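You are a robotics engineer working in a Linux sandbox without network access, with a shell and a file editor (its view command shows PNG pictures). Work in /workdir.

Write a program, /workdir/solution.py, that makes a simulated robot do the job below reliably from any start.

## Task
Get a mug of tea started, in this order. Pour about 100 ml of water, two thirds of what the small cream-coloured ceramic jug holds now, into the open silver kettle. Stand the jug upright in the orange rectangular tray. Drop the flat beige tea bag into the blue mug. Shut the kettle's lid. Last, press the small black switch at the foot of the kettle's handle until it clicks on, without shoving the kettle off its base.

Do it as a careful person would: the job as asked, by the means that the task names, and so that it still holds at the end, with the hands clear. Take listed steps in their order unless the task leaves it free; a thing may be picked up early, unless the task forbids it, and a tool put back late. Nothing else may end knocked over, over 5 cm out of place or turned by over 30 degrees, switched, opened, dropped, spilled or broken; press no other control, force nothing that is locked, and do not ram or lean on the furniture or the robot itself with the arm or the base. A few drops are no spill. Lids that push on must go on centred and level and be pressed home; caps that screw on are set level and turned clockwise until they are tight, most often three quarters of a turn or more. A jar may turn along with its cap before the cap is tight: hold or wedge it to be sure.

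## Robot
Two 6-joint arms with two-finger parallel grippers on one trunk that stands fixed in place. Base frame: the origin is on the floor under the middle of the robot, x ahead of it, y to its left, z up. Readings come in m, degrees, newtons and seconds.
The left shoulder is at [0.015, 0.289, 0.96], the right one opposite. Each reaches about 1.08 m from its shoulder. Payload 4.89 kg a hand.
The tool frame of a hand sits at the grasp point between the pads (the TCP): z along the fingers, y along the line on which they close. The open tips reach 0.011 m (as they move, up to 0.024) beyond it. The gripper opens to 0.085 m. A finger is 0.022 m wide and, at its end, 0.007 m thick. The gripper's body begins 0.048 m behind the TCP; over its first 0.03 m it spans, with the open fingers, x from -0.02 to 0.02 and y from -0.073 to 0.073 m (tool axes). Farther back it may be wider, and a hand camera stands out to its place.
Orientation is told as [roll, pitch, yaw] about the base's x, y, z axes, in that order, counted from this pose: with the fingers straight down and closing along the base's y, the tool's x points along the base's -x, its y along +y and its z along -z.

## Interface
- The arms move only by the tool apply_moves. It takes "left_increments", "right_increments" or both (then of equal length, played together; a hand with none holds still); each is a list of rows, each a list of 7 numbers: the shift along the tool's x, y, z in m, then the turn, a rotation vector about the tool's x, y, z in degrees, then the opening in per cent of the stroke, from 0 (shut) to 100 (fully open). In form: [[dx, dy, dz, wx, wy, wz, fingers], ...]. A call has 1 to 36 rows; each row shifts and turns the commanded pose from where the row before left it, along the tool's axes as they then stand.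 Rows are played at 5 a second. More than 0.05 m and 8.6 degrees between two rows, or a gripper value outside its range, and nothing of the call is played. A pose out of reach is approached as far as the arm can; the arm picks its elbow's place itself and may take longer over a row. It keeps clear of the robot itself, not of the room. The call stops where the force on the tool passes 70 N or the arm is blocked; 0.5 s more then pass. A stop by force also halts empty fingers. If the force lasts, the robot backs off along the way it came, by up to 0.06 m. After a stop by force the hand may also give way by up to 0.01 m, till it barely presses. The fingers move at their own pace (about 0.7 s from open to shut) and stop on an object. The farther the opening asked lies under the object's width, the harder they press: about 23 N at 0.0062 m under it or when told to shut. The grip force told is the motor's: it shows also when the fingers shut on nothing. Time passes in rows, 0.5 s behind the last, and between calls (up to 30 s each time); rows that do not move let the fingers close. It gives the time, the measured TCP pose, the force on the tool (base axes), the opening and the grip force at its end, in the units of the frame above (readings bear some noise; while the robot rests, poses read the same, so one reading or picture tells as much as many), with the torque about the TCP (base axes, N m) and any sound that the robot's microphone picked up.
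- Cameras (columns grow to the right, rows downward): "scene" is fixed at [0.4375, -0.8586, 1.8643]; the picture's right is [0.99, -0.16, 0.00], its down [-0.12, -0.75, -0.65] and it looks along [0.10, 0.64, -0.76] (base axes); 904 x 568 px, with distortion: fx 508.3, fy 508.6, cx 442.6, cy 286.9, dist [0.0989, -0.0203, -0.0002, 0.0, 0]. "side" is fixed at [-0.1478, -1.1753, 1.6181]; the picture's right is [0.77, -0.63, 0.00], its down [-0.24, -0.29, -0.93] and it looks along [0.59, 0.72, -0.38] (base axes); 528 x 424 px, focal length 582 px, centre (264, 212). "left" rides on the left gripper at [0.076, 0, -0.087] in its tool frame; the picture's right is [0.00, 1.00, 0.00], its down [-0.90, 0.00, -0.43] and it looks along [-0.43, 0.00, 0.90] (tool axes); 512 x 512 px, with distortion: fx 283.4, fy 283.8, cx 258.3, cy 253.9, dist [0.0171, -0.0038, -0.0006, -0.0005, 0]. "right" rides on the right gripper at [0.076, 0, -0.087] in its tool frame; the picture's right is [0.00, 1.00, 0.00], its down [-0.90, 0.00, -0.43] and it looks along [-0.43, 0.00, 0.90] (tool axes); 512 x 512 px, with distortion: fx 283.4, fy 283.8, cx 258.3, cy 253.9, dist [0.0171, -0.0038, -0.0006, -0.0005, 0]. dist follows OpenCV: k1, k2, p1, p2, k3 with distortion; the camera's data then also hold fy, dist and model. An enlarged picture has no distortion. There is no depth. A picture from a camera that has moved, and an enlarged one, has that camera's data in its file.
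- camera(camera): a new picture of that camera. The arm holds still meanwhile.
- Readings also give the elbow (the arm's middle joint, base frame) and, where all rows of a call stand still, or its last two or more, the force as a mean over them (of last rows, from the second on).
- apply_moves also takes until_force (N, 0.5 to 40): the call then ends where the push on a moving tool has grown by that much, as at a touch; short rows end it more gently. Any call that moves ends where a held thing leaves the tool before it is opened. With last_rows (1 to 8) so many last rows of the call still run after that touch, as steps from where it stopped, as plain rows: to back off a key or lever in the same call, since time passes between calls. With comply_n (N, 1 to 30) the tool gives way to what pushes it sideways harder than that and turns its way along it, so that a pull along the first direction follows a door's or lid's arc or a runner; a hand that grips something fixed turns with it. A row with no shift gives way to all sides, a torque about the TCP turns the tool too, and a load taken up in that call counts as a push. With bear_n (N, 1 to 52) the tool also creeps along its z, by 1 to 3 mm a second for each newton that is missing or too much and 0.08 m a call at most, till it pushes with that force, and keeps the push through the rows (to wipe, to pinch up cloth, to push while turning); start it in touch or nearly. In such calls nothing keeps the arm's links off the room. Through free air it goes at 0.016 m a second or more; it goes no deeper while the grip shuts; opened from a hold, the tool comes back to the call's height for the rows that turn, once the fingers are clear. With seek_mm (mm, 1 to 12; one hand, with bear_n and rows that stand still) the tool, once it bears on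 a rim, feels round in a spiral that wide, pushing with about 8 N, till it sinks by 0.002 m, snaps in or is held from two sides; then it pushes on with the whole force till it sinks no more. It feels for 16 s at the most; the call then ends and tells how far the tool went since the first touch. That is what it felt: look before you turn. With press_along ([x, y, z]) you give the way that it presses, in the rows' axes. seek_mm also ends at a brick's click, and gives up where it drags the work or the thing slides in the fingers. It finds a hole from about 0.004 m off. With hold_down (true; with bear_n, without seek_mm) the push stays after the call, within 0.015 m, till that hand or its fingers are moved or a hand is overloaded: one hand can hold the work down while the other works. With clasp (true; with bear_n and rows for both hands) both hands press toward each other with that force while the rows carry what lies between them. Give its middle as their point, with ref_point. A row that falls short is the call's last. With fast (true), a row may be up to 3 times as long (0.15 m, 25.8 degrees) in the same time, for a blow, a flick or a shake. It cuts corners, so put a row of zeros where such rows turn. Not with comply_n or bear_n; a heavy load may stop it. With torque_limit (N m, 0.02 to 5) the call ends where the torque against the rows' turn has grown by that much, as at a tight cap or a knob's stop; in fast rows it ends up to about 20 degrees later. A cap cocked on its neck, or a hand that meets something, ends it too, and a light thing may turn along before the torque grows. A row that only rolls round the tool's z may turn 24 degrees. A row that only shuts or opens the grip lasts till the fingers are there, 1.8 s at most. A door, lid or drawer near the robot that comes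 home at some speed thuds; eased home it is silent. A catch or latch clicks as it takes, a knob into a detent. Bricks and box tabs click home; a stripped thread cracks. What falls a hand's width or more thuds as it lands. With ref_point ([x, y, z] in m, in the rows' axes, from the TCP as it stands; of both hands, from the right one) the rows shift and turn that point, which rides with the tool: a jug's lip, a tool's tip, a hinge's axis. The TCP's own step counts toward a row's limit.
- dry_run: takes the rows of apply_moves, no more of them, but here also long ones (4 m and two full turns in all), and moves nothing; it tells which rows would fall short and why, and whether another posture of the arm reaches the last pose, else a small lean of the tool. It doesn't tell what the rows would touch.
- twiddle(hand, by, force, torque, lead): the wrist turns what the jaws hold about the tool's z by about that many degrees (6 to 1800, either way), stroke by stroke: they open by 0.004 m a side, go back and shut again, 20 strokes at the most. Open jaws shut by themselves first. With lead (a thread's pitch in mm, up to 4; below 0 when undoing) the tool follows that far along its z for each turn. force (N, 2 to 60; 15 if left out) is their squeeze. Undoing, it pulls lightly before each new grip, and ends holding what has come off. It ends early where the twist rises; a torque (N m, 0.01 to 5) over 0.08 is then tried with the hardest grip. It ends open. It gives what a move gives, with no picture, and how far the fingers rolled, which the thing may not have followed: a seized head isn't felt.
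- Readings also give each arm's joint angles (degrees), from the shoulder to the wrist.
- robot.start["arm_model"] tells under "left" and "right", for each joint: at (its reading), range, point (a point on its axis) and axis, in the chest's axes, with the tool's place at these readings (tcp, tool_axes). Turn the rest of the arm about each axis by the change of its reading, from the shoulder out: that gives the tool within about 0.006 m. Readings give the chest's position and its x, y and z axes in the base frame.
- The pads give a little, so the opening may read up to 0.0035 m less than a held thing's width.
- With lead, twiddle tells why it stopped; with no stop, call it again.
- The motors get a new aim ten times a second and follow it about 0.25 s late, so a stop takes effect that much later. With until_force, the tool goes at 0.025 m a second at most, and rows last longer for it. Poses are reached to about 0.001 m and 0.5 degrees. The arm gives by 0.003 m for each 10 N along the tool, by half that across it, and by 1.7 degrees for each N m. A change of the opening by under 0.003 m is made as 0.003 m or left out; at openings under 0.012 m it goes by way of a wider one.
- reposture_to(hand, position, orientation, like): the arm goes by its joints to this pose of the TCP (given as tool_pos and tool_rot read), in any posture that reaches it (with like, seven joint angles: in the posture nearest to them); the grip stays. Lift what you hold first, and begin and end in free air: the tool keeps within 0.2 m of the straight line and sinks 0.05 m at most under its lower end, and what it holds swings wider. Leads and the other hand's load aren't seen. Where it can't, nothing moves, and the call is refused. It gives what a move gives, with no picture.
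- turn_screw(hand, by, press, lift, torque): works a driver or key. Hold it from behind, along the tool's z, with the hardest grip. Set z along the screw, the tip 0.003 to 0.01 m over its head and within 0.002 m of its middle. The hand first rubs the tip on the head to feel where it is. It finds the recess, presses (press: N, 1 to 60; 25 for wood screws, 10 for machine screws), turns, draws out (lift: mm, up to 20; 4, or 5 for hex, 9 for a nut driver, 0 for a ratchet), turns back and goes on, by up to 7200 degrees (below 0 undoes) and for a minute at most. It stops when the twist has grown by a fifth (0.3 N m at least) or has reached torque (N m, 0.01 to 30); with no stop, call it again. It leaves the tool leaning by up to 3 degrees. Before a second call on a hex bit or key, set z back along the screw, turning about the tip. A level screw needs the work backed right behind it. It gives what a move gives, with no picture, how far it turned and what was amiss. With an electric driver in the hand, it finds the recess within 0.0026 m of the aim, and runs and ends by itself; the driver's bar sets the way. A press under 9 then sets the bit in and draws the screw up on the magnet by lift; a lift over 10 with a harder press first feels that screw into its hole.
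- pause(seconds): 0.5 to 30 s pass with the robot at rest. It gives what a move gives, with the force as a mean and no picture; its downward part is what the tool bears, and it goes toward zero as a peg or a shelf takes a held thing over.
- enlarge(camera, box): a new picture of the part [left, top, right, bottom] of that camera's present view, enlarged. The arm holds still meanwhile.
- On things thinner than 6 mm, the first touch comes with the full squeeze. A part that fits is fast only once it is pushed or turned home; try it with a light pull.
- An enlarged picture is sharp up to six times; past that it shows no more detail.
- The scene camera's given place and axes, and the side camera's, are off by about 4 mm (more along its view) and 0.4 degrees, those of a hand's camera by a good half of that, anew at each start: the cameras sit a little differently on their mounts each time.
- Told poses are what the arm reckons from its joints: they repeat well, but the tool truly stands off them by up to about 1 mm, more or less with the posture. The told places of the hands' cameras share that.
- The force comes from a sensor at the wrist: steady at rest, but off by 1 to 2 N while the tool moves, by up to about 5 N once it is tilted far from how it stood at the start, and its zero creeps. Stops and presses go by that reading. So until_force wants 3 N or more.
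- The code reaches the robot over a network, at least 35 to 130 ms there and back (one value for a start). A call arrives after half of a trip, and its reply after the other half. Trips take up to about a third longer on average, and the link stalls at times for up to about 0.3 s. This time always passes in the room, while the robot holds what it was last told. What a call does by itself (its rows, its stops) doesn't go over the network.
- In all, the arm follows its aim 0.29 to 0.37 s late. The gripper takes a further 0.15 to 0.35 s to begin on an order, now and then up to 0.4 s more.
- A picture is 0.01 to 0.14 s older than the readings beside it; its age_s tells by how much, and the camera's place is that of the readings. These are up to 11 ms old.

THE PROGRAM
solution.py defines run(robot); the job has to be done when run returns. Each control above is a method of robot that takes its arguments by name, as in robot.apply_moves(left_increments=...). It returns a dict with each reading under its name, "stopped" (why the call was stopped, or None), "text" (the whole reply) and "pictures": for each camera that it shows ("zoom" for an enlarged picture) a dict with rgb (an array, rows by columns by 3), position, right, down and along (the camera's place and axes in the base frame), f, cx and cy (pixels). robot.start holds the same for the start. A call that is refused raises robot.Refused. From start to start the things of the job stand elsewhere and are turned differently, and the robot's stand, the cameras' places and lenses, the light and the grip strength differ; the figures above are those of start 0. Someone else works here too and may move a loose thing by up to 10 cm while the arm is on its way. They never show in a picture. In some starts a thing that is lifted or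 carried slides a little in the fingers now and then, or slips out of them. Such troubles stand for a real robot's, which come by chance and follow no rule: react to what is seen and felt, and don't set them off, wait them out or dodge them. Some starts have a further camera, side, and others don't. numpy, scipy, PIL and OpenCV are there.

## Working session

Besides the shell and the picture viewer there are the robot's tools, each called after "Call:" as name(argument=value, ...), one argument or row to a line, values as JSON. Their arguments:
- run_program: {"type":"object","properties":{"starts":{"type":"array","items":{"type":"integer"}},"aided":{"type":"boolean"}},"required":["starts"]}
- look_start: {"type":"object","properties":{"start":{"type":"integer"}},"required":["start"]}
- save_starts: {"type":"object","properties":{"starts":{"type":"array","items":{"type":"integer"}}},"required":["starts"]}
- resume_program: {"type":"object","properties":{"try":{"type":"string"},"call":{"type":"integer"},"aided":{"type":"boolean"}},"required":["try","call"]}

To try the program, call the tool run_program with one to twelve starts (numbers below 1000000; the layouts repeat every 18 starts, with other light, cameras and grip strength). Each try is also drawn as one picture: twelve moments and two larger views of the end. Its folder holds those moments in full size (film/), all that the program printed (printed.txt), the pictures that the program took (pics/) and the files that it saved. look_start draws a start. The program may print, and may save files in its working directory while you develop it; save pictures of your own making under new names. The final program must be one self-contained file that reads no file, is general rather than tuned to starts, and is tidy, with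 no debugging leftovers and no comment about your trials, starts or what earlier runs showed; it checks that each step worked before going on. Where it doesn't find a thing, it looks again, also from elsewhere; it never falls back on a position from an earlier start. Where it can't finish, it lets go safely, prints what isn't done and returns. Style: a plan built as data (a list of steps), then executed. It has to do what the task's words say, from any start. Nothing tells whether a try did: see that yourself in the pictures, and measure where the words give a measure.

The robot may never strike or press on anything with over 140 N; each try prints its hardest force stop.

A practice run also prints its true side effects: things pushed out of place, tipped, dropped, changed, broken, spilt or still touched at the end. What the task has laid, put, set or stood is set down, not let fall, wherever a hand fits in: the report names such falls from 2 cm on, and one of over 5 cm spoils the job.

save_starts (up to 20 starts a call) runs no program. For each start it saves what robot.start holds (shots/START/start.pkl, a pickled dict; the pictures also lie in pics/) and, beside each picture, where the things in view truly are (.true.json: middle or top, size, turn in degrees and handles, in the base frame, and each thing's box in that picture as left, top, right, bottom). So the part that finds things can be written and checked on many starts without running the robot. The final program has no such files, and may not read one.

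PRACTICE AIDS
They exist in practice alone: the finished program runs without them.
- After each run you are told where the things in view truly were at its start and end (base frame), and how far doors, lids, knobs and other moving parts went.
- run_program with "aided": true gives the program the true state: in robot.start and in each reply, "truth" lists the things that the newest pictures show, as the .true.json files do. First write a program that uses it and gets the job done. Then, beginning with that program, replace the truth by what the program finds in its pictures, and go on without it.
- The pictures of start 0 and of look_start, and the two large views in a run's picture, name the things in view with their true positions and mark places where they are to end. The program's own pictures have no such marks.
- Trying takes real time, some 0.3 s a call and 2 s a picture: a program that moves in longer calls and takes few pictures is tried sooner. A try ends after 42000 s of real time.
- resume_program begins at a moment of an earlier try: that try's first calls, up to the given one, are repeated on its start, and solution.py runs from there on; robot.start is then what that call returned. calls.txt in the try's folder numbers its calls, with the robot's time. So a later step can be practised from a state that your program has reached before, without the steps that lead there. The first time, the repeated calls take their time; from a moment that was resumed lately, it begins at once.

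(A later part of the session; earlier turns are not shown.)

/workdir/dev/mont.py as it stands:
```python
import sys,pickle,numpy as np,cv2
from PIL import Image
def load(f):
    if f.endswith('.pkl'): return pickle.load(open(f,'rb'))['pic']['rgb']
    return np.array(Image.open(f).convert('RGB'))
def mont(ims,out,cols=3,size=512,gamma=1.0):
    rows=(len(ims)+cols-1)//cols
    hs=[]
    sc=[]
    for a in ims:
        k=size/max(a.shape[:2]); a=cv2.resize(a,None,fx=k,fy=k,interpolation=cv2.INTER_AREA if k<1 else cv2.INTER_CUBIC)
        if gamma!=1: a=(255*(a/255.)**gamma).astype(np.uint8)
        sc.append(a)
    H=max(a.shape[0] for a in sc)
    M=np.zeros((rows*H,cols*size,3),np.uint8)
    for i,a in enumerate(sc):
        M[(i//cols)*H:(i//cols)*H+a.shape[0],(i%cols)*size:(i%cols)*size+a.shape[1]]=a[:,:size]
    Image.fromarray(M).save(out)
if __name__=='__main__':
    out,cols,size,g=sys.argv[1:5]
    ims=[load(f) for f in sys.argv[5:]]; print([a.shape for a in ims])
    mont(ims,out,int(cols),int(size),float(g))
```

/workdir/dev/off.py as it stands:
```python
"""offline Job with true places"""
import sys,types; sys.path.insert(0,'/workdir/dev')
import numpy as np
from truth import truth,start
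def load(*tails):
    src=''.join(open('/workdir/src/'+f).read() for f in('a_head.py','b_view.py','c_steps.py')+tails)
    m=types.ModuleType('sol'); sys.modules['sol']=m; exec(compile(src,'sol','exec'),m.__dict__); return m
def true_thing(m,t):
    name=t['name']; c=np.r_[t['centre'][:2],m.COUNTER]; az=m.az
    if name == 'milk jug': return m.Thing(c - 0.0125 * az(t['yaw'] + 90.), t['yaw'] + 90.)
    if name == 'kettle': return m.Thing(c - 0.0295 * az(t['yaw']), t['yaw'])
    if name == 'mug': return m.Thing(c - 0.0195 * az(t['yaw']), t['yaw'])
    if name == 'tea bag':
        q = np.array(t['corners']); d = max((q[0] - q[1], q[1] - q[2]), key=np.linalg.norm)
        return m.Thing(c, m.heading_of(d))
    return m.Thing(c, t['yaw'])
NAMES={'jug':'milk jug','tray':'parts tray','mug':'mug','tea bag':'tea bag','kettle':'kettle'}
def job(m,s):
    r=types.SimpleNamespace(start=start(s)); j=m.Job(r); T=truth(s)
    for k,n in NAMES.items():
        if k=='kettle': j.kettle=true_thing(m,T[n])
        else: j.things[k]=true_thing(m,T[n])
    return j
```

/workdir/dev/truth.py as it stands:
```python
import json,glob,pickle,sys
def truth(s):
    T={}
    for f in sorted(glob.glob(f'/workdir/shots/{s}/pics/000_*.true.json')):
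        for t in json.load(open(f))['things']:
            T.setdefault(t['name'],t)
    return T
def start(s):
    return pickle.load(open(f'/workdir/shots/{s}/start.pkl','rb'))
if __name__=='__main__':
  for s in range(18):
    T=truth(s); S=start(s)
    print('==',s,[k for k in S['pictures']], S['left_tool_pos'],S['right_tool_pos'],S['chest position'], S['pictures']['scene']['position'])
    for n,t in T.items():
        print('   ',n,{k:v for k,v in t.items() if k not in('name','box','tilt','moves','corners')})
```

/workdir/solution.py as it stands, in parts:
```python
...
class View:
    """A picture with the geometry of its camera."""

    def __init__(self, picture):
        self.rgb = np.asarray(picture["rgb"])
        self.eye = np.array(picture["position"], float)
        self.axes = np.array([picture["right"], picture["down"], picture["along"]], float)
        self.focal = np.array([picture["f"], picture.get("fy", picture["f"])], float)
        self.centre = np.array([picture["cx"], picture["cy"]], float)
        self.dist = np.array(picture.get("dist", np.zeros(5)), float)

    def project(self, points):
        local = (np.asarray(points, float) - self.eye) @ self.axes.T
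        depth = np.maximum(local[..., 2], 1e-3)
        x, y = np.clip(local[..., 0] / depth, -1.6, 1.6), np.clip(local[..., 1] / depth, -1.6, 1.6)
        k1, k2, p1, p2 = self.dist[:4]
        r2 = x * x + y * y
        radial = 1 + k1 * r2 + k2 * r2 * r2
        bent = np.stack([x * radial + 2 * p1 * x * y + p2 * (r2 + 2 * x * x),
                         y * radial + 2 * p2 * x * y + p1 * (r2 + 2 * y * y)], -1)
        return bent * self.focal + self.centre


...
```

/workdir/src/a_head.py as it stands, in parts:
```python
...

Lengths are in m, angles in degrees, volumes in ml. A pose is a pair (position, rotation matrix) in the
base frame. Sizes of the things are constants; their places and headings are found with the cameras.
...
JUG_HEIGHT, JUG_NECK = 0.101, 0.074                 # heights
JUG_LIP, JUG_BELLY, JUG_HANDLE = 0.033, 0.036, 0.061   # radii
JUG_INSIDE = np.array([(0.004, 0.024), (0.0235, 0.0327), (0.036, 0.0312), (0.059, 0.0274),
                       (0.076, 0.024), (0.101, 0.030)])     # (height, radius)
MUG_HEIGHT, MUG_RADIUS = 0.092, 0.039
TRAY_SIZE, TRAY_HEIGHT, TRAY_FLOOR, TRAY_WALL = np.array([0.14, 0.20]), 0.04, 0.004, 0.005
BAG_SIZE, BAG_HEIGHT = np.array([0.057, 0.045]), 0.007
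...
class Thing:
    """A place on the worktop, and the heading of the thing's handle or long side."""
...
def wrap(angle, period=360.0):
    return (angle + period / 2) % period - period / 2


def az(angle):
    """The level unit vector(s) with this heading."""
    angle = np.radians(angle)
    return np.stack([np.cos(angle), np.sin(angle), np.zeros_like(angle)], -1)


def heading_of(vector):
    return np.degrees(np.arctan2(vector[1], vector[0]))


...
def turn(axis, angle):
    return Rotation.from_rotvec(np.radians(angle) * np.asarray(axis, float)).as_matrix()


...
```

View /workdir/view/a.png

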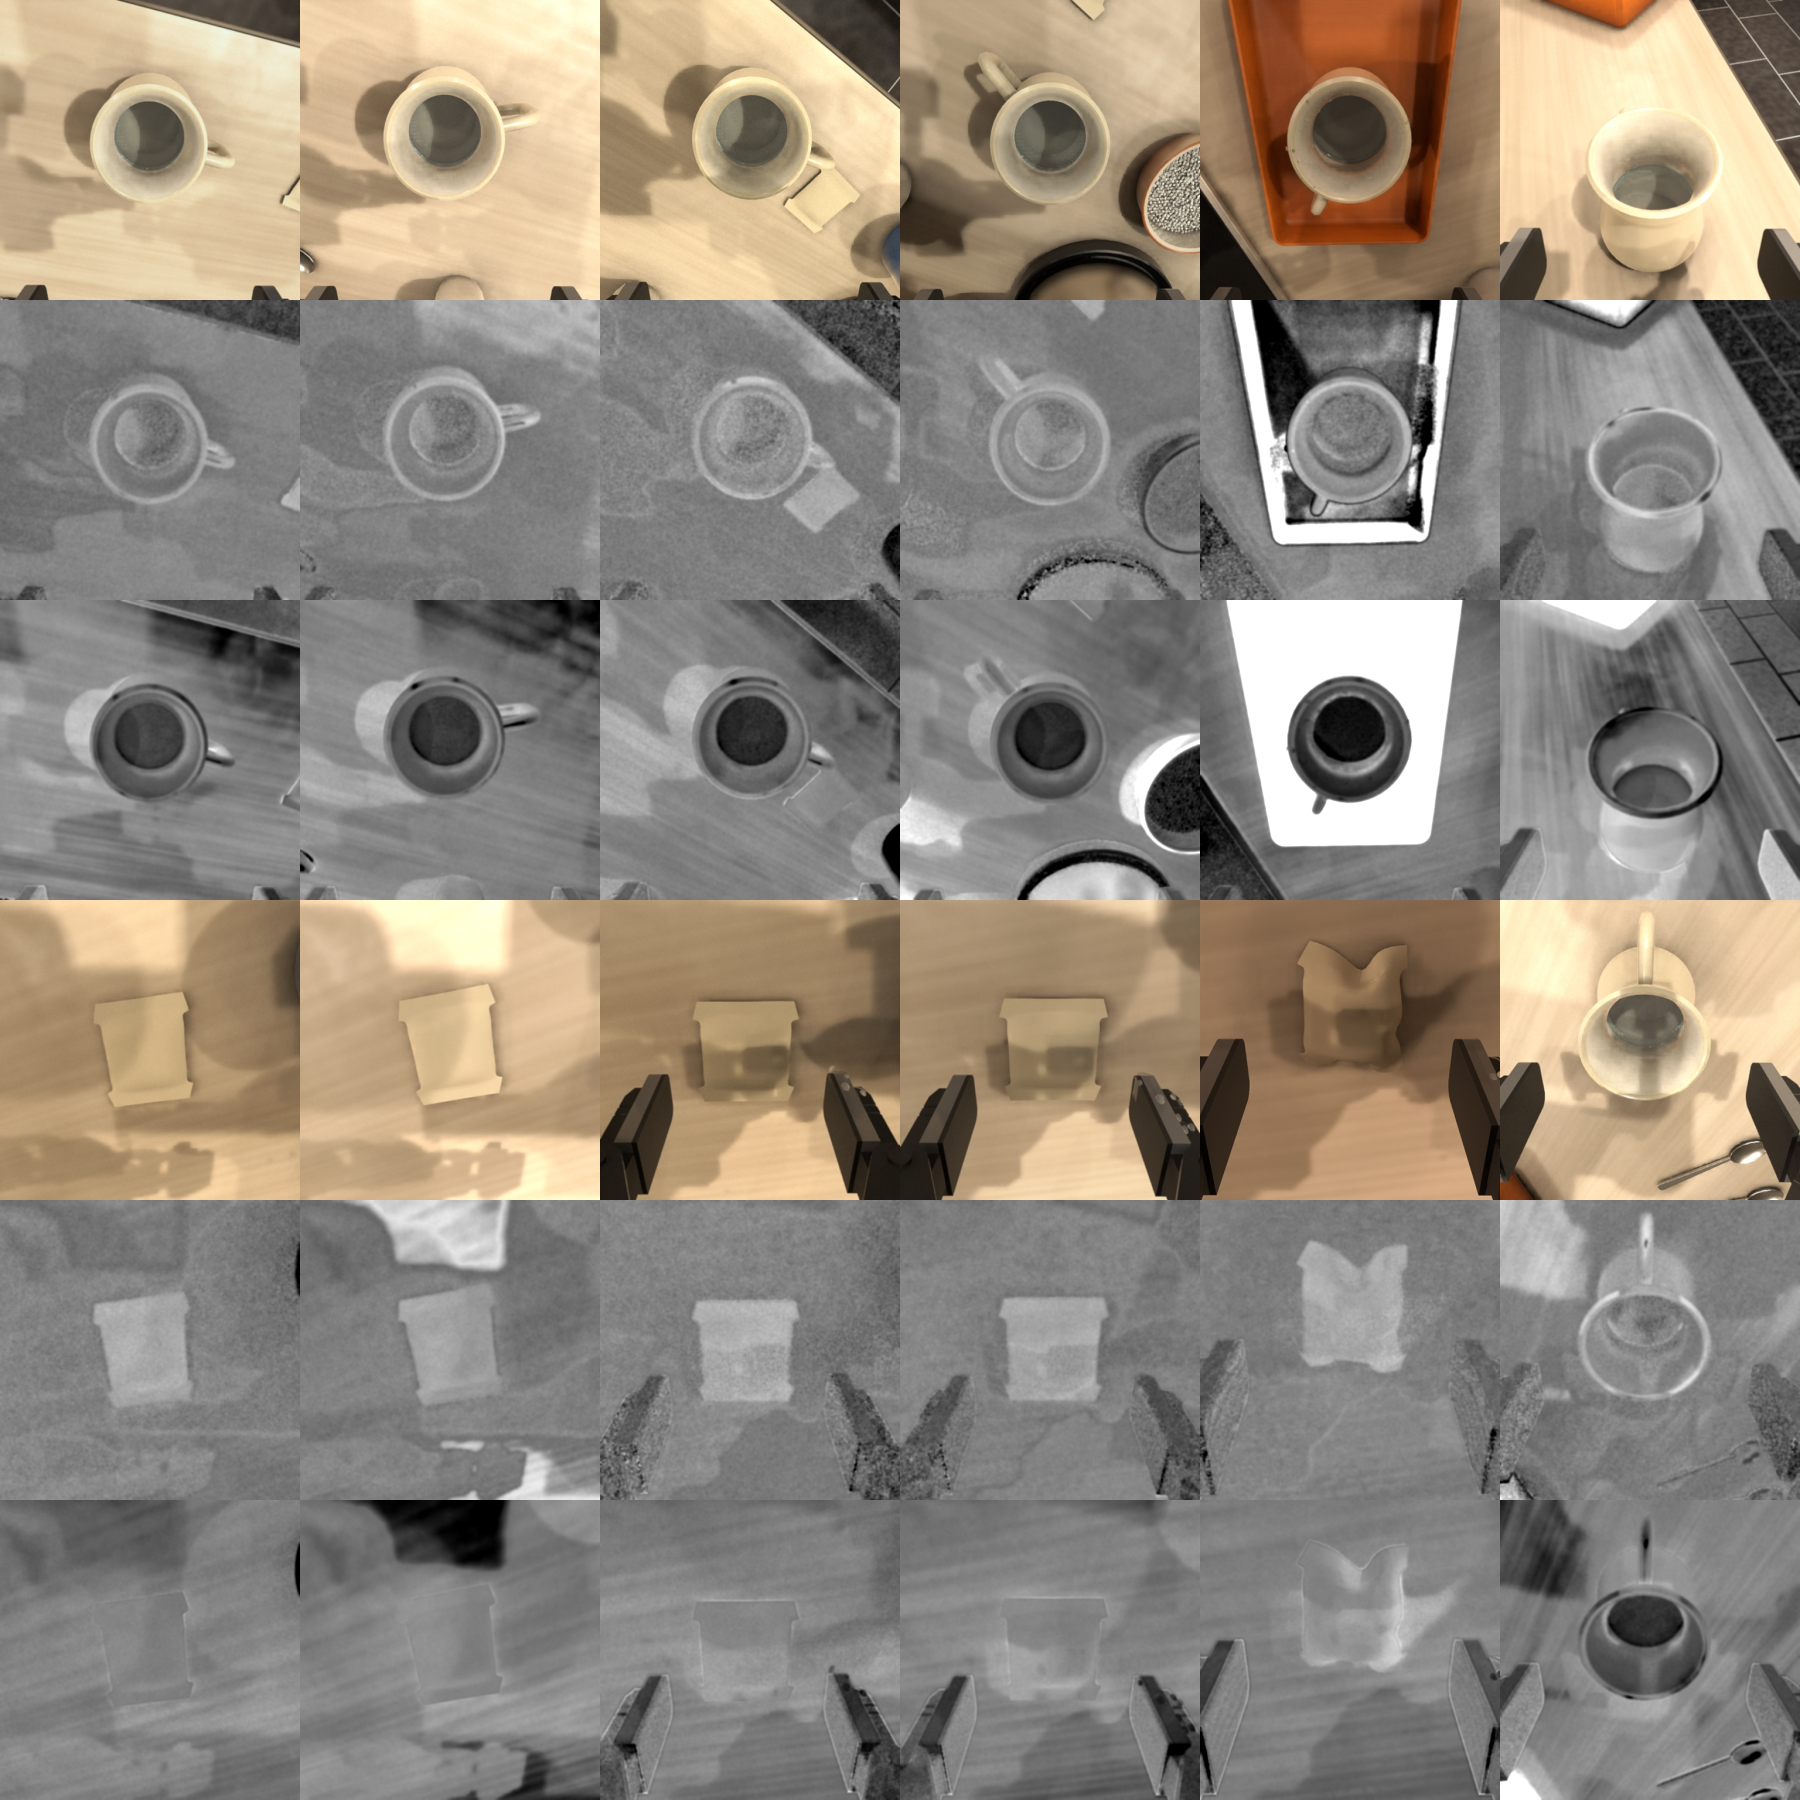

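```bash
cd /workdir/src; cp b_view.py /tmp/b_view_old.py; cat > b_view.py <<'EOF'
# ---------------------------------------------------------------- pictures

# Weights on the logarithms of red, green and blue. The last two hardly change between light and shade.
BRIGHT = np.array([1, 1, 1]) / 3
CREAM = np.array([-0.5, 1, -0.5])
WARM = np.array([1.0, 0, -1])


class View:
    """A picture with the geometry of its camera."""

    def __init__(self, picture):
        self.rgb = np.asarray(picture["rgb"])
        self.eye = np.array(picture["position"], float)
        self.axes = np.array([picture["right"], picture["down"], picture["along"]], float)
        self.focal = np.array([picture["f"], picture.get("fy", picture["f"])], float)
        self.centre = np.array([picture["cx"], picture["cy"]], float)
        self.dist = np.array(picture.get("dist", np.zeros(5)), float)
        self.channels = {}

    def project(self, points):
        local = (np.asarray(points, float) - self.eye) @ self.axes.T
        flat = np.clip(local[..., :2] / np.maximum(local[..., 2:], 1e-3), -1.6, 1.6)
        if self.dist.any():
            squared = (flat ** 2).sum(-1, keepdims=True)
            flat = flat * (1 + self.dist[0] * squared + self.dist[1] * squared ** 2)
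        return flat * self.focal + self.centre

    def channel(self, colour, blur):
        """The picture in one colour, blurred by about so many pixels."""
        key = (*colour, max(round(2 * blur) / 2, 1))
        if key not in self.channels:
            logs = np.log(cv2.GaussianBlur(self.rgb.astype(np.float32), (0, 0), 1) + 8)
            self.channels[key] = cv2.GaussianBlur(logs @ np.float32(colour), (0, 0), key[-1])
        return self.channels[key]

    def sample(self, colour, points, blur):
        """The colour at these points, blurred over the length blur; NaN outside the picture."""
        distance = np.linalg.norm(points.reshape(-1, 3).mean(0) - self.eye)
        pixels = np.moveaxis(self.project(points)[..., ::-1], -1, 0)
        return ndimage.map_coordinates(self.channel(colour, blur * self.focal[0] / distance), pixels, order=1, cval=np.nan)

    def agreement(self, cues, at, axes, blur):
        """How well (-1 to 1) the picture shows the cues of a thing with these axes, for each of the places at."""
        total, seen, count = 0.0, 0, 0
        for colour, high, low in cues:
            high, low = (self.sample(colour, at[..., None, :] + points @ axes.T, blur) for points in (high, low))
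            total = total + np.nansum(np.tanh(high - low), -1)
            seen, count = seen + np.isfinite(high - low).sum(-1), count + high.shape[-1]
        return total / np.maximum(seen, 0.75 * count)


# A cue is (colour, high, low): at each of the points high, a thing shows more of the colour than at the
# matching point of low, by about 1 or more. A pattern gives a thing's cues for a gap between those points.

def circle(radius, height, count=32, start=0.0, end=360.0):
    return radius * az(start + (end - start) * (np.arange(count) + 0.5) / count) + height * Z


def round_edge(colour, radius, height, gap, *arc):
    return colour, circle(radius - gap, height, *arc), circle(radius + gap, height, *arc)


def round_ridge(colour, radius, height, gap):
    return [(colour, circle(radius, height), circle(radius + side * (gap + 0.0015), height)) for side in (-1, 1)]


def straight_edges(colour, size, height, gap):
    """The sides of a level rectangle that has more of the colour than its surroundings."""
    along = np.linspace(-0.4, 0.4, 7)[:, None]
    sides = [(az(heading), az(heading + 90)) for heading in (0, 90, 180, 270)]
    points = np.concatenate([(out / 2 + along * way) * (*size, 0) for out, way in sides]) + height * Z
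    out = np.repeat([out for out, _ in sides], len(along), 0)
    return colour, points - gap * out, points + gap * out


def jug_pattern(gap):
    return [*round_ridge(CREAM / 0.02, JUG_LIP - 0.0015, JUG_HEIGHT, gap),
            round_edge(-WARM / 0.08, JUG_INSIDE[-2, 1], JUG_NECK, gap)]


def mug_pattern(gap):
    return round_ridge(-WARM / 0.3, MUG_RADIUS - 0.0015, MUG_HEIGHT, gap)


def tray_pattern(gap):
    return [straight_edges(WARM / 0.5, TRAY_SIZE, height, gap) for height in (0, TRAY_HEIGHT)]


def bag_pattern(gap):
    return [straight_edges(CREAM / 0.02, BAG_SIZE, BAG_HEIGHT / 2, gap + 0.001)]


def best_fit(views, pattern, near, within, gap, headings=(0.0,), swing=0.0):
    """Where a pattern fits the views best: on a grid of places and headings, and then on ever finer ones."""
    best, step = Thing(near), gap
    for _ in range(4):
        steps = np.arange(-round(within / step), round(within / step) + 1) * step
        spots = best.at + [(x, y, 0) for x in steps for y in steps if np.hypot(x, y) < within + step / 2]
        cues = pattern(gap)
        scores = np.array([np.mean([view.agreement(cues, spots, turn(Z, heading), gap / 2) for view in views], 0)
                           for heading in headings])
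        i, k = np.unravel_index(scores.argmax(), scores.shape)
        best = Thing(spots[k], headings[i], scores[i, k])
        within, step, gap = 1.5 * step, step / 2, max(gap / 2, 0.0015)
        headings, swing = best.heading + np.unique(swing * np.linspace(-1, 1, 5)), swing / 2
    return best
EOF
cat > ../dev/ds.py <<'EOF'
import sys,glob,pickle,time; sys.path.insert(0,'/workdir/dev')
import numpy as np,cv2
from off import load,true_thing,NAMES
from mont import mont
np.set_printoptions(precision=4,suppress=True,linewidth=200)
def pics(pat,runs='01[02]*'):
    for f in sorted(glob.glob(f'/workdir/runs/{runs}/[0-9]*_{pat}.pkl')):
        d=pickle.load(open(f,'rb')); d['f']=f.split('/runs/')[1].replace('_start','/').replace('.pkl',''); yield d
def draw(view,pts,col=(255,0,0),im=None,r=1):
    im=np.ascontiguousarray(view.rgb.copy()) if im is None else im
    for u,v in view.project(np.reshape(pts,(-1,3))): cv2.circle(im,(int(u*8),int(v*8)),r*8,col,-1,cv2.LINE_AA,3)
    return im
def stats(name,E):
    E=np.array(E); print(name,len(E),'\n mean',E.mean(0),'\n std ',E.std(0),'\n min ',E.min(0),'\n max ',E.max(0))
EOF
cat > ../dev/p1.py <<'EOF'
from ds import *
m=load(); rng=np.random.default_rng(0)
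cfg={'jug':(m.jug_pattern,.002,(0.,),0,0),'mug':(m.mug_pattern,.003,(0.,),0,0),'tray':(m.tray_pattern,.006,np.arange(0,180,6.),4,180),'tea bag':(m.bag_pattern,.004,np.arange(0,180,15.),10,180)}
for name in sys.argv[1].split(','):
  pat,gap,hs,sw,per=cfg[name]
  for tag in ('inspect-%s_*','confirm-%s_r*','confirm-%s_l*'):
    E=[];t0=time.time()
    for d in pics(tag%name.split()[-1]):
        T=d['truth'][NAMES[name]]; t=true_thing(m,T); v=m.View(d['pic'])
        near=t.at+np.r_[rng.uniform(-.012,.012,2),0]
        if name=='jug': near[2]=T['foot_top_z'][0]
        b=m.best_fit([v],pat,near,.025,gap,hs,sw)
        e=(b.at-t.at)*1000; h=m.heading_of(t.at-v.eye)
        E.append([e@m.az(h),e@m.az(h+90),m.wrap(b.heading-t.heading,per) if per else 0,b.score])
        if np.hypot(*e[:2])>6 or b.score<.35 or abs(E[-1][2])>8: print(d['f'],np.round(E[-1],2))
    if E: stats(tag%name+' %.2fs'%((time.time()-t0)/len(E)),E)
EOF
cd ../dev; python3 p1.py jug,mug,tray,"tea bag"
```

```text
010/202/006_inspect-jug_rz [-0.22 -1.73  0.    0.33]
010/202/008_inspect-jug_rz [ 2.3  -1.83  0.    0.33]
010/202/015_inspect-jug_rz [ 1.82 -0.61  0.    0.33]
012/216/015_inspect-jug_rz [ 1.53 -0.03  0.    0.27]
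012/216/021_inspect-jug_rz [-8.38 -1.35  0.    0.32]
012/218/021_inspect-jug_rz [ 1.6  -0.81  0.    0.31]
012/219/008_inspect-jug_rz [ 0.89 -0.63  0.    0.33]
012/219/015_inspect-jug_rz [ 1.49 -0.98  0.    0.3 ]
012/219/021_inspect-jug_rz [-11.42   5.35   0.     0.3 ]
012/220/021_inspect-jug_rz [-11.64  -4.71   0.     0.26]
012/220/022_inspect-jug_rz [-5.39 29.98  0.    0.27]
012/221/015_inspect-jug_rz [0.32 0.56 0.   0.35]
012/221/021_inspect-jug_rz [-16.25   2.42   0.     0.26]
012/222/015_inspect-jug_rz [-0.69  2.35  0.    0.3 ]
012/222/016_inspect-jug_rz [-1.66  2.28  0.    0.34]
012/222/022_inspect-jug_rz [-9.94  0.99  0.    0.25]
012/224/023_inspect-jug_rz [-15.44  -4.65   0.     0.25]
012/226/006_inspect-jug_rz [-0.49 -2.36  0.    0.24]
012/226/008_inspect-jug_rz [-0.97 -0.73  0.    0.33]
012/226/015_inspect-jug_rz [-0.26  1.03  0.    0.3 ]
012/226/021_inspect-jug_rz [-7.15 -1.44  0.    0.29]
012/227/006_inspect-jug_rz [-3.76  1.86  0.    0.19]
012/227/008_inspect-jug_rz [1.69 3.06 0.   0.17]
012/227/015_inspect-jug_rz [1.88 2.74 0.   0.19]
012/227/021_inspect-jug_rz [-9.91 -3.46  0.    0.2 ]
012/229/021_inspect-jug_rz [  9.23 -17.11   0.     0.26]
012/231/021_inspect-jug_rz [-14.91  -1.95   0.     0.26]
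012/233/006_inspect-jug_rz [-3.64  0.9   0.    0.29]
012/233/013_inspect-jug_rz [-2.64  0.76  0.    0.25]
012/233/019_inspect-jug_rz [-11.95  -1.69   0.     0.28]
inspect-jug_* 0.03s 72 
 mean [-1.4504  0.2917  0.      0.4195] 
 std  [4.7186 4.5655 0.     0.1557] 
 min  [-16.248  -17.1138   0.       0.1661] 
 max  [ 9.2345 29.9761  0.      0.8182]
010/202/007_confirm-jug_rz [-3.52  2.16  0.    0.24]
010/202/016_confirm-jug_rz [-2.83 -1.71  0.    0.27]
012/216/007_confirm-jug_rz [-2.61 -1.09  0.    0.25]
012/216/016_confirm-jug_rz [-1.12  1.71  0.    0.25]
012/219/007_confirm-jug_rz [-1.44 -3.53  0.    0.34]
012/219/016_confirm-jug_rz [-3.22  2.39  0.    0.29]
012/221/007_confirm-jug_rz [-1.12 -0.5   0.    0.3 ]
012/222/007_confirm-jug_rz [-3.72 -0.27  0.    0.23]
012/224/007_confirm-jug_rz [-1.87 -3.07  0.    0.32]
012/226/007_confirm-jug_rz [0.67 3.28 0.   0.22]
012/226/016_confirm-jug_rz [-2.76 -2.19  0.    0.21]
012/227/007_confirm-jug_rz [-4.56 -2.05  0.    0.19]
012/227/016_confirm-jug_rz [-1.51  1.58  0.    0.26]
confirm-jug_r* 0.04s 35 
 mean [-1.6987 -0.0284  0.      0.379 ] 
 std  [1.6331 1.7646 0.     0.104 ] 
 min  [-4.5566 -3.5272  0.      0.1885] 
 max  [2.1255 3.2812 0.     0.573 ]
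010/202/009_confirm-jug_lz [-3.5  -0.48  0.    0.2 ]
010/204/009_confirm-jug_lz [-0.73 -1.07  0.    0.27]
010/206/009_confirm-jug_lz [-0.3   2.76  0.    0.28]
010/207/009_confirm-jug_lz [-4.64 -2.85  0.    0.19]
010/217/009_confirm-jug_lz [-1.37  1.85  0.    0.22]
012/216/009_confirm-jug_lz [-1.2   0.21  0.    0.34]
012/218/009_confirm-jug_lz [-5.91  3.04  0.    0.19]
012/220/009_confirm-jug_lz [-3.01  2.35  0.    0.22]
012/222/009_confirm-jug_lz [-6.22  1.03  0.    0.58]
012/224/009_confirm-jug_lz [-2.09 -0.83  0.    0.34]
012/226/009_confirm-jug_lz [-1.73 -0.3   0.    0.32]
012/229/009_confirm-jug_lz [-3.19  1.29  0.    0.29]
012/231/009_confirm-jug_lz [-4.68 -0.83  0.    0.26]
012/233/007_confirm-jug_lz [-2.7  -0.18  0.    0.25]
confirm-jug_l* 0.04s 18 
 mean [-2.6872  0.4945  0.      0.3084] 
 std  [1.6823 1.5201 0.     0.1011] 
 min  [-6.2221 -2.8544  0.      0.1886] 
 max  [-0.2988  3.0367  0.      0.5795]
012/220/024_inspect-mug_lz [ 6.25 -2.18  0.    0.96]
012/220/028_inspect-mug_lz [ 5.97 -2.69  0.    0.96]
inspect-mug_* 0.02s 39 
 mean [0.9245 0.0488 0.     0.9194] 
 std  [2.6385 1.794  0.     0.0888] 
 min  [-3.7416 -3.7203  0.      0.576 ] 
 max  [6.2533 3.7466 0.     0.9789]
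010/202/014_inspect-tray_rz [2.65 9.35 0.5  0.3 ]
010/202/022_inspect-tray_rz [ -4.68 -10.54   0.5    0.34]
010/205/012_inspect-tray_rz [ -0.34 -10.04   0.5    0.25]
010/205/020_inspect-tray_rz [-9.63  0.7   0.    0.26]
010/206/014_inspect-tray_rz [-6.94  6.14  1.    0.26]
010/206/024_inspect-tray_rz [-9.08  1.29  0.5   0.3 ]
010/207/014_inspect-tray_rz [ 4.36 -6.29  0.    0.29]
010/207/022_inspect-tray_rz [ 6.39 -5.72  0.    0.28]
010/217/014_inspect-tray_rz [-1.42 -0.43 -0.5   0.26]
010/217/022_inspect-tray_rz [  2.34 -16.04  -1.     0.28]
012/218/014_inspect-tray_rz [-4.95 -2.08  0.    0.33]
012/218/022_inspect-tray_rz [-9.58 -3.65  1.    0.29]
012/221/014_inspect-tray_rz [-6.09 -2.3   0.5   0.45]
012/221/022_inspect-tray_rz [-5.82 -2.58  1.    0.4 ]
012/222/014_inspect-tray_rz [-6.84  0.13  0.    0.49]
012/222/023_inspect-tray_rz [-7.41  0.22  0.    0.48]
012/224/014_inspect-tray_rz [-6.34  0.91  0.    0.49]
012/227/014_inspect-tray_rz [-6.19 -2.47  0.    0.39]
012/227/022_inspect-tray_rz [-6.37 -1.73  0.    0.33]
012/229/014_inspect-tray_rz [-6.04  0.38 -0.5   0.35]
012/229/022_inspect-tray_rz [-7.42  0.58  0.    0.3 ]
012/231/014_inspect-tray_rz [-11.9    9.64  -1.     0.28]
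012/231/022_inspect-tray_rz [-10.6    1.15   0.     0.31]
012/233/012_inspect-tray_rz [-9.39 -1.08  0.    0.49]
012/233/020_inspect-tray_rz [-8.07  0.06  1.5   0.43]
inspect-tray_* 0.06s 34 
 mean [-4.85   -1.433   0.1324  0.3638] 
 std  [4.1666 4.7528 0.5329 0.0774] 
 min  [-11.8987 -16.0351  -1.       0.2515] 
 max  [6.3933 9.6409 1.5    0.4899]
012/218/030_inspect-bag_lz [-29.8   19.21  15.29   0.15]
012/218/039_inspect-bag_lz [  6.19  24.9  -56.16   0.  ]
012/218/048_inspect-bag_lz [  3.24  26.55 -56.16   0.  ]
inspect-tea bag_* 0.03s 19 
 mean [-0.3447  3.8363 -5.0679  0.7032] 
 std  [ 7.3934  8.7447 17.8702  0.2954] 
 min  [-29.802   -3.027  -56.1598   0.    ] 
 max  [ 6.1916 26.5515 15.2855  0.9713]
012/222/026_confirm-bag_lz [ 5.33 -2.77  1.37  0.76]
confirm-tea bag_l* 0.03s 16 
 mean [ 1.1304 -0.2673  0.2809  0.7945] 
 std  [2.1771 1.2933 1.0712 0.0357] 
 min  [-2.3353 -2.7707 -2.3753  0.7221] 
 max  [5.3253 2.0128 1.3747 0.8354]
```

```bash
cd /workdir/dev; cat > p2.py <<'EOF'
from ds import *
m=load(); ims=[]
for d in list(pics('inspect-tray_*'))[0:18:6]+list(pics('inspect-tray_*'))[1:2]:
    t=true_thing(m,d['truth']['parts tray']); v=m.View(d['pic']); im=None
    for (c,hi,lo),col in zip(m.tray_pattern(0),((0,0,255),(0,255,0))): im=draw(v,t.at+hi@m.turn(m.Z,t.heading).T,col,im,2)
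    ims.append(im); print(d['truth']['parts tray'])
D=list(pics('inspect-jug_*'))
for d in [x for x in D if x['f'] in('012/227/006_inspect-jug_rz','012/226/006_inspect-jug_rz','012/221/021_inspect-jug_rz','012/229/006_inspect-jug_rz')]:
    T=d['truth']['milk jug']; t=true_thing(m,T); t.at[2]=T['foot_top_z'][0]; v=m.View(d['pic']); 
    im=draw(v,t.at+m.circle(.033,.101)); ims.append(draw(v,t.at+m.circle(.024,.076),(0,0,255),im))
mont(ims,'/workdir/view/a.png',4,480)
EOF
python3 p2.py | cut -c1-400 | head -2
```

```text
{'name': 'parts tray', 'centre': [0.679, -0.467, 0.94], 'size': [0.14, 0.2, 0.04], 'yaw': 6.0, 'tilt': 0, 'foot_top_z': [0.92, 0.96]}
{'name': 'parts tray', 'centre': [0.559, -0.568, 0.94], 'size': [0.14, 0.2, 0.04], 'yaw': 117.0, 'tilt': 0, 'foot_top_z': [0.92, 0.96]}
```

View /workdir/view/a.png

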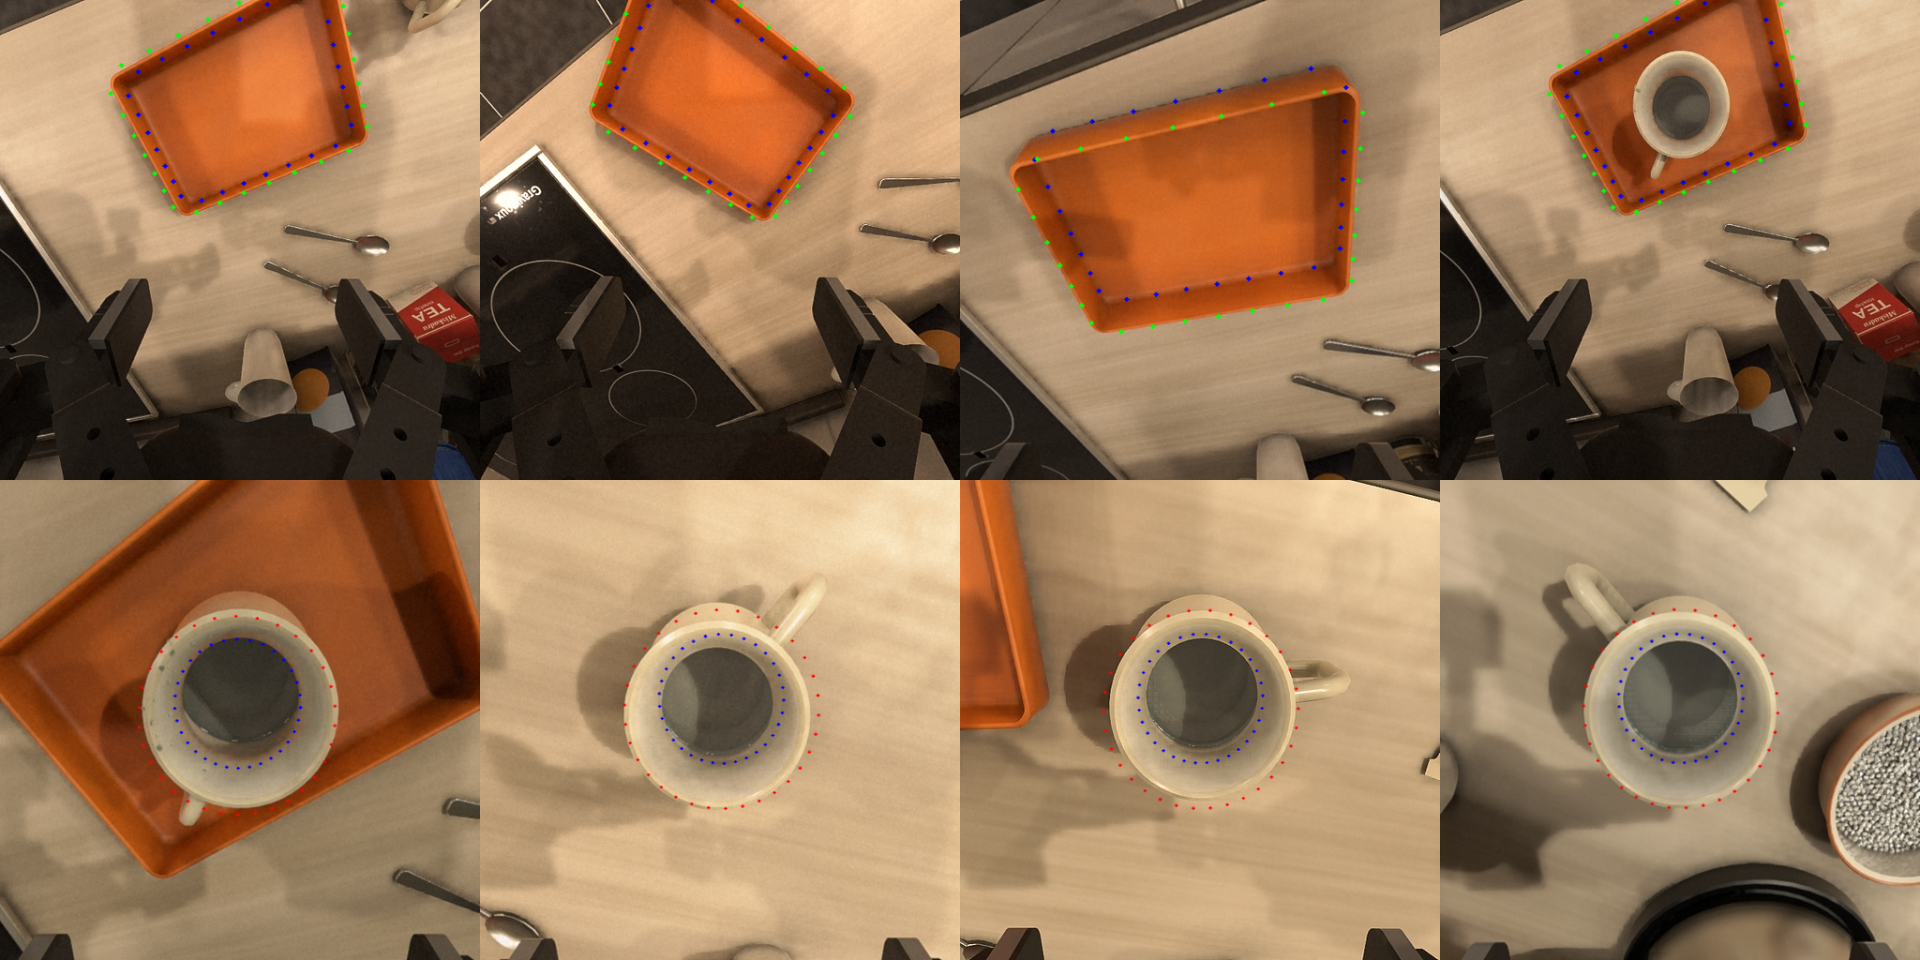

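```bash
cd /workdir/dev; cat > p3.py <<'EOF'
from ds import *
from scipy import optimize
m=load()
seen=set()
for d in pics('inspect-jug_*'):
    k=d['f'][:7]
    if k in seen: continue
    seen.add(k)
    T=d['truth']['milk jug']; t=true_thing(m,T); v=m.View(d['pic'])
    def sc(p,g=.0015): return -v.agreement(m.round_ridge(m.CREAM/.03,p[2]/1000,.101,g)+m.round_ridge(m.BRIGHT/.2,p[2]/1000,.101,g),t.at+np.r_[p[:2],0]/1000,np.eye(3),.0006)
    p=min(((x,y,r) for x in range(-5,6) for y in range(-5,6) for r in (29,30,31,32,33)),key=lambda p:sc(np.array(p,float)))
    r=optimize.minimize(sc,p,method='Nelder-Mead',options=dict(initial_simplex=np.r_[[p],p+np.eye(3)*.5])); 
    at=t.at+np.r_[r.x[:2],0]/1000; hd=m.heading_of(v.eye-at)
    rs=np.arange(.019,.026,.0002); s=[v.agreement([m.round_edge(-m.WARM/.2,q,.074,.001,16,hd-70,hd+70)],at,np.eye(3),.0005) for q in rs]
    print(d['f'],T['size'],T['foot_top_z'],r.x.round(1),round(-r.fun,2),'neck',rs[np.argmax(s)].round(4),'f',round(v.focal[0]))
EOF
python3 p3.py
```

```text
010/202/006_inspect-jug_rz [0.071, 0.096, 0.101] [0.92, 1.021] [-1.   2.2 30.3] 0.6 neck 0.0222 f 509
010/204/006_inspect-jug_rz [0.071, 0.096, 0.101] [0.92, 1.021] [-0.7 -1.  29.9] 0.44 neck 0.022 f 508
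010/205/006_inspect-jug_rz [0.071, 0.096, 0.101] [0.92, 1.021] [-2.1 -0.2 31.2] 0.61 neck 0.0228 f 515
010/206/006_inspect-jug_rz [0.071, 0.096, 0.101] [0.92, 1.021] [-2.8  0.8 31.4] 0.57 neck 0.023 f 509
010/207/006_inspect-jug_rz [0.071, 0.096, 0.101] [0.92, 1.021] [-3.3 -1.9 30.8] 0.56 neck 0.0224 f 508
010/217/006_inspect-jug_rz [0.071, 0.096, 0.101] [0.92, 1.021] [-2.5  1.9 31.4] 0.51 neck 0.0226 f 511
012/216/006_inspect-jug_rz [0.071, 0.096, 0.101] [0.92, 1.021] [ 0.4 -0.5 30.2] 0.54 neck 0.022 f 501
012/218/006_inspect-jug_rz [0.071, 0.096, 0.101] [0.92, 1.021] [ 0.7 -0.4 30.8] 0.45 neck 0.022 f 504
012/219/006_inspect-jug_rz [0.071, 0.096, 0.101] [0.92, 1.021] [ 0.8 -1.4 30.4] 0.51 neck 0.0218 f 503
012/220/006_inspect-jug_rz [0.071, 0.096, 0.101] [0.92, 1.021] [-1.4 -0.2 30.9] 0.54 neck 0.022 f 503
012/221/006_inspect-jug_rz [0.071, 0.096, 0.101] [0.92, 1.021] [-0.3  0.8 30.6] 0.47 neck 0.0214 f 506
012/222/006_inspect-jug_rz [0.071, 0.096, 0.101] [0.92, 1.021] [-3.5 -0.  30.3] 0.46 neck 0.0216 f 504
012/224/006_inspect-jug_rz [0.071, 0.096, 0.101] [0.92, 1.021] [-1.6 -3.3 30.8] 0.58 neck 0.0216 f 506
012/226/006_inspect-jug_rz [0.071, 0.096, 0.101] [0.92, 1.021] [ 1.7 -0.5 29.9] 0.52 neck 0.021 f 504
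012/227/006_inspect-jug_rz [0.071, 0.096, 0.101] [0.92, 1.021] [-1.7  0.8 29.6] 0.48 neck 0.0208 f 506
012/229/006_inspect-jug_rz [0.071, 0.096, 0.101] [0.92, 1.021] [ 0.3  0.4 30.8] 0.51 neck 0.0218 f 504
012/231/006_inspect-jug_rz [0.071, 0.096, 0.101] [0.92, 1.021] [-2.9  3.7 30.8] 0.5 neck 0.0216 f 506
012/233/006_inspect-jug_rz [0.071, 0.096, 0.101] [0.92, 1.021] [-4.5  0.7 30.3] 0.47 neck 0.0214 f 506
```

```bash
cd /workdir/dev; cat > p4.py <<'EOF'
from ds import *
m=load(); rng=np.random.default_rng(0)
R=.0306
def parts(gap):
    c=m.circle; H=.101
    return {'Cin':(m.CREAM/.02,c(R,H),c(R-gap-.002,H)),'Cout':(m.CREAM/.02,c(R,H),c(R+gap+.002,H)),
            'Bin':(m.BRIGHT/.1,c(R,H),c(R-gap-.002,H)),'Bout':(m.BRIGHT/.1,c(R,H),c(R+gap+.002,H)),
            'Win':(m.WARM/.05,c(R,H),c(R-gap-.002,H)),'Wout':(-m.WARM/.05,c(R,H),c(R+gap+.002,H)),
            'Wneck':m.round_edge(-m.WARM/.08,.022,.074,gap),'Bneck':m.round_edge(-m.BRIGHT/.2,.022,.074,gap)}
def pat(gap): p=parts(gap); return [p[k] for k in sys.argv[1].split(',')]
for tag in ('inspect-jug_*','confirm-jug_r*','confirm-jug_l*','search_*'):
    E={};t0=time.time()
    for d in pics(tag):
        T=d['truth']['milk jug']; t=true_thing(m,T); v=m.View(d['pic']); t.at[2]=T['foot_top_z'][0]
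        if 'search' in tag:
            uv=v.project(t.at+.1*m.Z)
            if not(60<uv[0]<450 and 40<uv[1]<290): continue
        near=t.at+np.r_[rng.uniform(-.012,.012,2),0]
        b=m.best_fit([v],pat,near,.025,.002)
        e=(b.at-t.at)*1000; h=m.heading_of(t.at-v.eye)
        row=[e@m.az(h),e@m.az(h+90),b.score]+[v.agreement([c],b.at,np.eye(3),.00075) for c in parts(.0015).values()]
        E.setdefault(t.at[2]>.922,[]).append(row)
        if np.hypot(*e[:2])>6.5 or b.score<.3: print(d['f'],np.round(row,2))
    for k,e in E.items(): e=np.array(e); print(tag,k,len(e),'\n mean',e.mean(0).round(2),'\n std ',e.std(0).round(2),'\n min ',e.min(0).round(2))
print(list(parts(0)))
EOF
python3 p4.py Cin,Cout,Bin,Bout,Wneck,Wout
```

```text
inspect-jug_* False 54 
 mean [-0.48  0.85  0.67  0.66  0.63  0.64  0.78  0.5   0.61  0.68  0.84] 
 std  [2.23 1.77 0.08 0.13 0.12 0.14 0.14 0.32 0.18 0.17 0.09] 
 min  [-4.6  -2.37  0.45  0.36  0.31  0.2   0.33 -0.67  0.24  0.21  0.59]
inspect-jug_* True 18 
 mean [-1.01  0.45  0.74  0.59  0.55  0.52  1.    0.74  1.    0.79  0.8 ] 
 std  [1.82 1.81 0.11 0.17 0.23 0.21 0.01 0.11 0.01 0.11 0.12] 
 min  [-4.81 -2.2   0.46  0.03  0.09 -0.11  0.95  0.49  0.96  0.54  0.58]
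010/204/007_confirm-jug_rz [-3.06  2.03  0.27  0.55  0.26  0.64 -0.32  0.5   0.    0.48  0.29]
012/222/007_confirm-jug_rz [-2.65  2.11  0.26  0.44  0.45  0.66 -0.41  0.62 -0.09  0.49  0.54]
012/227/007_confirm-jug_rz [-4.38  4.45  0.24 -0.13  0.28  0.68  0.17  0.23  0.29  0.17  0.14]
confirm-jug_r* False 35 
 mean [-1.72  0.09  0.51  0.6   0.57  0.53  0.41  0.61  0.49  0.44  0.39] 
 std  [1.44 1.68 0.13 0.18 0.16 0.12 0.35 0.2  0.22 0.11 0.12] 
 min  [-4.38 -3.41  0.24 -0.13  0.23  0.3  -0.41  0.14 -0.09  0.17  0.08]
010/202/009_confirm-jug_lz [-6.89  0.53  0.61  0.78  0.39  0.42  0.89  0.3   0.91  0.28  0.17]
012/220/009_confirm-jug_lz [-7.05  2.49  0.48  0.47  0.14  0.28  0.88  0.75  0.8   0.34  0.24]
confirm-jug_l* False 18 
 mean [-3.04  0.02  0.58  0.65  0.52  0.5   0.75  0.3   0.76  0.33  0.21] 
 std  [2.01 1.31 0.08 0.12 0.22 0.08 0.14 0.44 0.14 0.06 0.06] 
 min  [-7.05 -2.17  0.47  0.47  0.14  0.28  0.41 -0.48  0.51  0.23  0.08]
012/231/001_search_rz [-5.36  4.24  0.43  0.25  0.11  0.52  0.57  0.59  0.68  0.42  0.35]
012/233/000_search_rz [-5.44  4.85  0.39  0.14  0.23  0.7   0.54  0.38  0.68  0.06  0.2 ]
012/233/001_search_rz [-8.16 -3.33  0.39  0.21  0.03  0.69  0.46  0.6   0.71  0.25  0.29]
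search_* False 19 
 mean [-3.12  0.79  0.49  0.33  0.2   0.65  0.63  0.4   0.72  0.41  0.37] 
 std  [2.08 2.4  0.08 0.17 0.19 0.12 0.13 0.18 0.1  0.13 0.24] 
 min  [-8.16 -4.49  0.39  0.14 -0.07  0.41  0.42 -0.08  0.46  0.06  0.11]
search_* True 6 
 mean [-2.62 -0.38  0.63  0.03  0.81  0.66  0.99  0.72  1.    0.31  0.47] 
 std  [1.67 0.97 0.1  0.2  0.08 0.03 0.   0.1  0.   0.36 0.36] 
 min  [-4.37 -1.61  0.52 -0.19  0.71  0.62  0.98  0.61  1.   -0.07  0.11]
['Cin', 'Cout', 'Bin', 'Bout', 'Win', 'Wout', 'Wneck', 'Bneck']
```

```bash
cd /workdir/dev; cat > p5.py <<'EOF'
from ds import *
m=load(); rng=np.random.default_rng(0)
R=.0305; H=.0987
def pat(gap):
    c=m.circle; rim,i,o=(c(R+k*(gap+.002),H) for k in (0,-1,1))
    return [(m.CREAM/.02,rim,i),(m.CREAM/.02,rim,o),(m.BRIGHT/.1,rim,i),(m.BRIGHT/.1,rim,o),(-m.WARM/.05,rim,o),m.round_edge(-m.WARM/.08,.022,.074,gap)]
HANDLE=np.array([(.036,.083),(.045,.081),(.052,.074),(.056,.065),(.056,.055),(.053,.046),(.046,.037)])
def handle(v,at,cols):
    t=np.linspace(0,len(HANDLE)-1,25); r,z=(np.interp(t,np.arange(len(HANDLE)),HANDLE[:,k]) for k in(0,1))
    hs=np.arange(0,360,2.); S=[]
    for h in hs:
        P=at+r[:,None]*m.az(h)+z[:,None]*m.Z
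        Q=v.eye+(P-v.eye)*((v.eye[2]-at[2]-H)/(v.eye[2]-P[:,2:]))
        out=np.hypot(*(Q-at)[:,:2].T)
        P=P[out>.036]
        if not len(P): S.append(np.zeros((len(cols),2))); continue
        side=np.cross(P-v.eye,np.gradient(P,axis=0)) if 0 else m.az(h+90)
        S.append([[np.nanmean(np.tanh((v.sample(c,P+s*.002*side,.001)-v.sample(c,P+s*.0075*side,.001)))) for s in(-1,1)] for c in cols])
    return hs,np.array(S)
if __name__=='__main__':
  for tag in ('inspect-jug_*','confirm-jug_r*','confirm-jug_l*'):
    E=[]
    for d in pics(tag):
        T=d['truth']['milk jug']; t=true_thing(m,T); v=m.View(d['pic']); t.at[2]=T['foot_top_z'][0]
        b=m.best_fit([v],pat,t.at+np.r_[rng.uniform(-.012,.012,2),0],.025,.002)
        e=(b.at-t.at)*1000; h=m.heading_of(t.at-v.eye); row=[e@m.az(h),e@m.az(h+90),b.score]
        if 'insp' in tag and t.at[2]<.922:
            hs,S=handle(v,b.at,[m.CREAM/.02,m.BRIGHT/.15])
            for s in (S[:,0].mean(1),S[:,0].min(1),S.mean((1,2)),S.mean(1).min(1)):
                k=s.argmax(); far=np.abs(m.wrap(hs-t.heading))>20
                row+=[m.wrap(hs[k]-t.heading),s[~far].max(),s[~far].max()-s[far].max()]
            if min(row[5::3])<.1: print(d['f'],round(m.wrap(t.heading-h)),np.round(row,2))
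        elif 'insp' in tag: continue
        E.append(row)
    e=np.array(E); print(tag,len(e),'\n mean',e.mean(0).round(2),'\n std ',e.std(0).round(2),'\n min ',e.min(0).round(2),'\n max ',e.max(0).round(2))
EOF
python3 p5.py
```

```text
010/204/006_inspect-jug_rz -172 [  0.37  -2.     0.6   -1.     0.64   0.06 -95.     0.35  -0.17 -95.     0.37  -0.03 -95.     0.17  -0.21]
012/219/006_inspect-jug_rz 80 [  0.85  -1.55   0.69   0.     0.47   0.21   0.     0.41   0.18 144.     0.29  -0.07  -4.     0.23   0.05]
012/219/015_inspect-jug_rz -63 [0.44 0.03 0.62 2.   0.32 0.08 4.   0.3  0.13 4.   0.57 0.19 4.   0.51 0.33]
012/222/008_inspect-jug_rz -60 [  -2.71    3.7     0.61    3.      0.64    0.37    3.      0.58    0.41    3.      0.25    0.11 -163.      0.03   -0.05]
012/222/015_inspect-jug_rz -78 [-1.82  3.69  0.46  2.    0.53  0.07  2.    0.49  0.36 76.    0.26 -0.18 74.    0.03 -0.15]
012/222/016_inspect-jug_rz -62 [ -3.25   3.05   0.53   2.     0.69   0.27   2.     0.68   0.47 116.     0.3   -0.06  78.     0.08  -0.09]
012/226/008_inspect-jug_rz -54 [0.52 1.23 0.79 1.   0.39 0.04 3.   0.3  0.18 3.   0.45 0.18 3.   0.36 0.26]
012/226/015_inspect-jug_rz -55 [ 0.4   0.6   0.73 79.    0.36 -0.09 81.    0.24 -0.11  5.    0.45  0.15  5.    0.34  0.13]
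012/227/006_inspect-jug_rz 95 [-1.36  1.11  0.62 -1.    0.56  0.34 -1.    0.53  0.38 -5.    0.29  0.09 -3.    0.24  0.07]
inspect-jug_* 54 
 mean [-0.25  0.92  0.64  2.41  0.61  0.36  0.85  0.56  0.37  5.33  0.58  0.35 -1.22  0.5   0.36] 
 std  [ 2.08  1.81  0.07 10.64  0.17  0.18 17.07  0.18  0.2  29.79  0.18  0.2  29.65  0.22  0.23] 
 min  [  -4.35   -2.53    0.46   -3.      0.32   -0.09  -95.      0.24   -0.17  -95.      0.25   -0.18 -163.      0.03   -0.21] 
 max  [  4.31   4.9    0.79  79.     0.98   0.7   81.     0.97   0.72 144.     0.89   0.74  78.     0.86   0.76]
confirm-jug_r* 35 
 mean [-0.99  0.14  0.49] 
 std  [1.45 1.66 0.13] 
 min  [-3.43 -3.46  0.27] 
 max  [2.29 3.15 0.69]
confirm-jug_l* 18 
 mean [-1.66  0.05  0.56] 
 std  [2.1  1.2  0.12] 
 min  [-6.03 -1.97  0.31] 
 max  [1.05 2.31 0.72]
```

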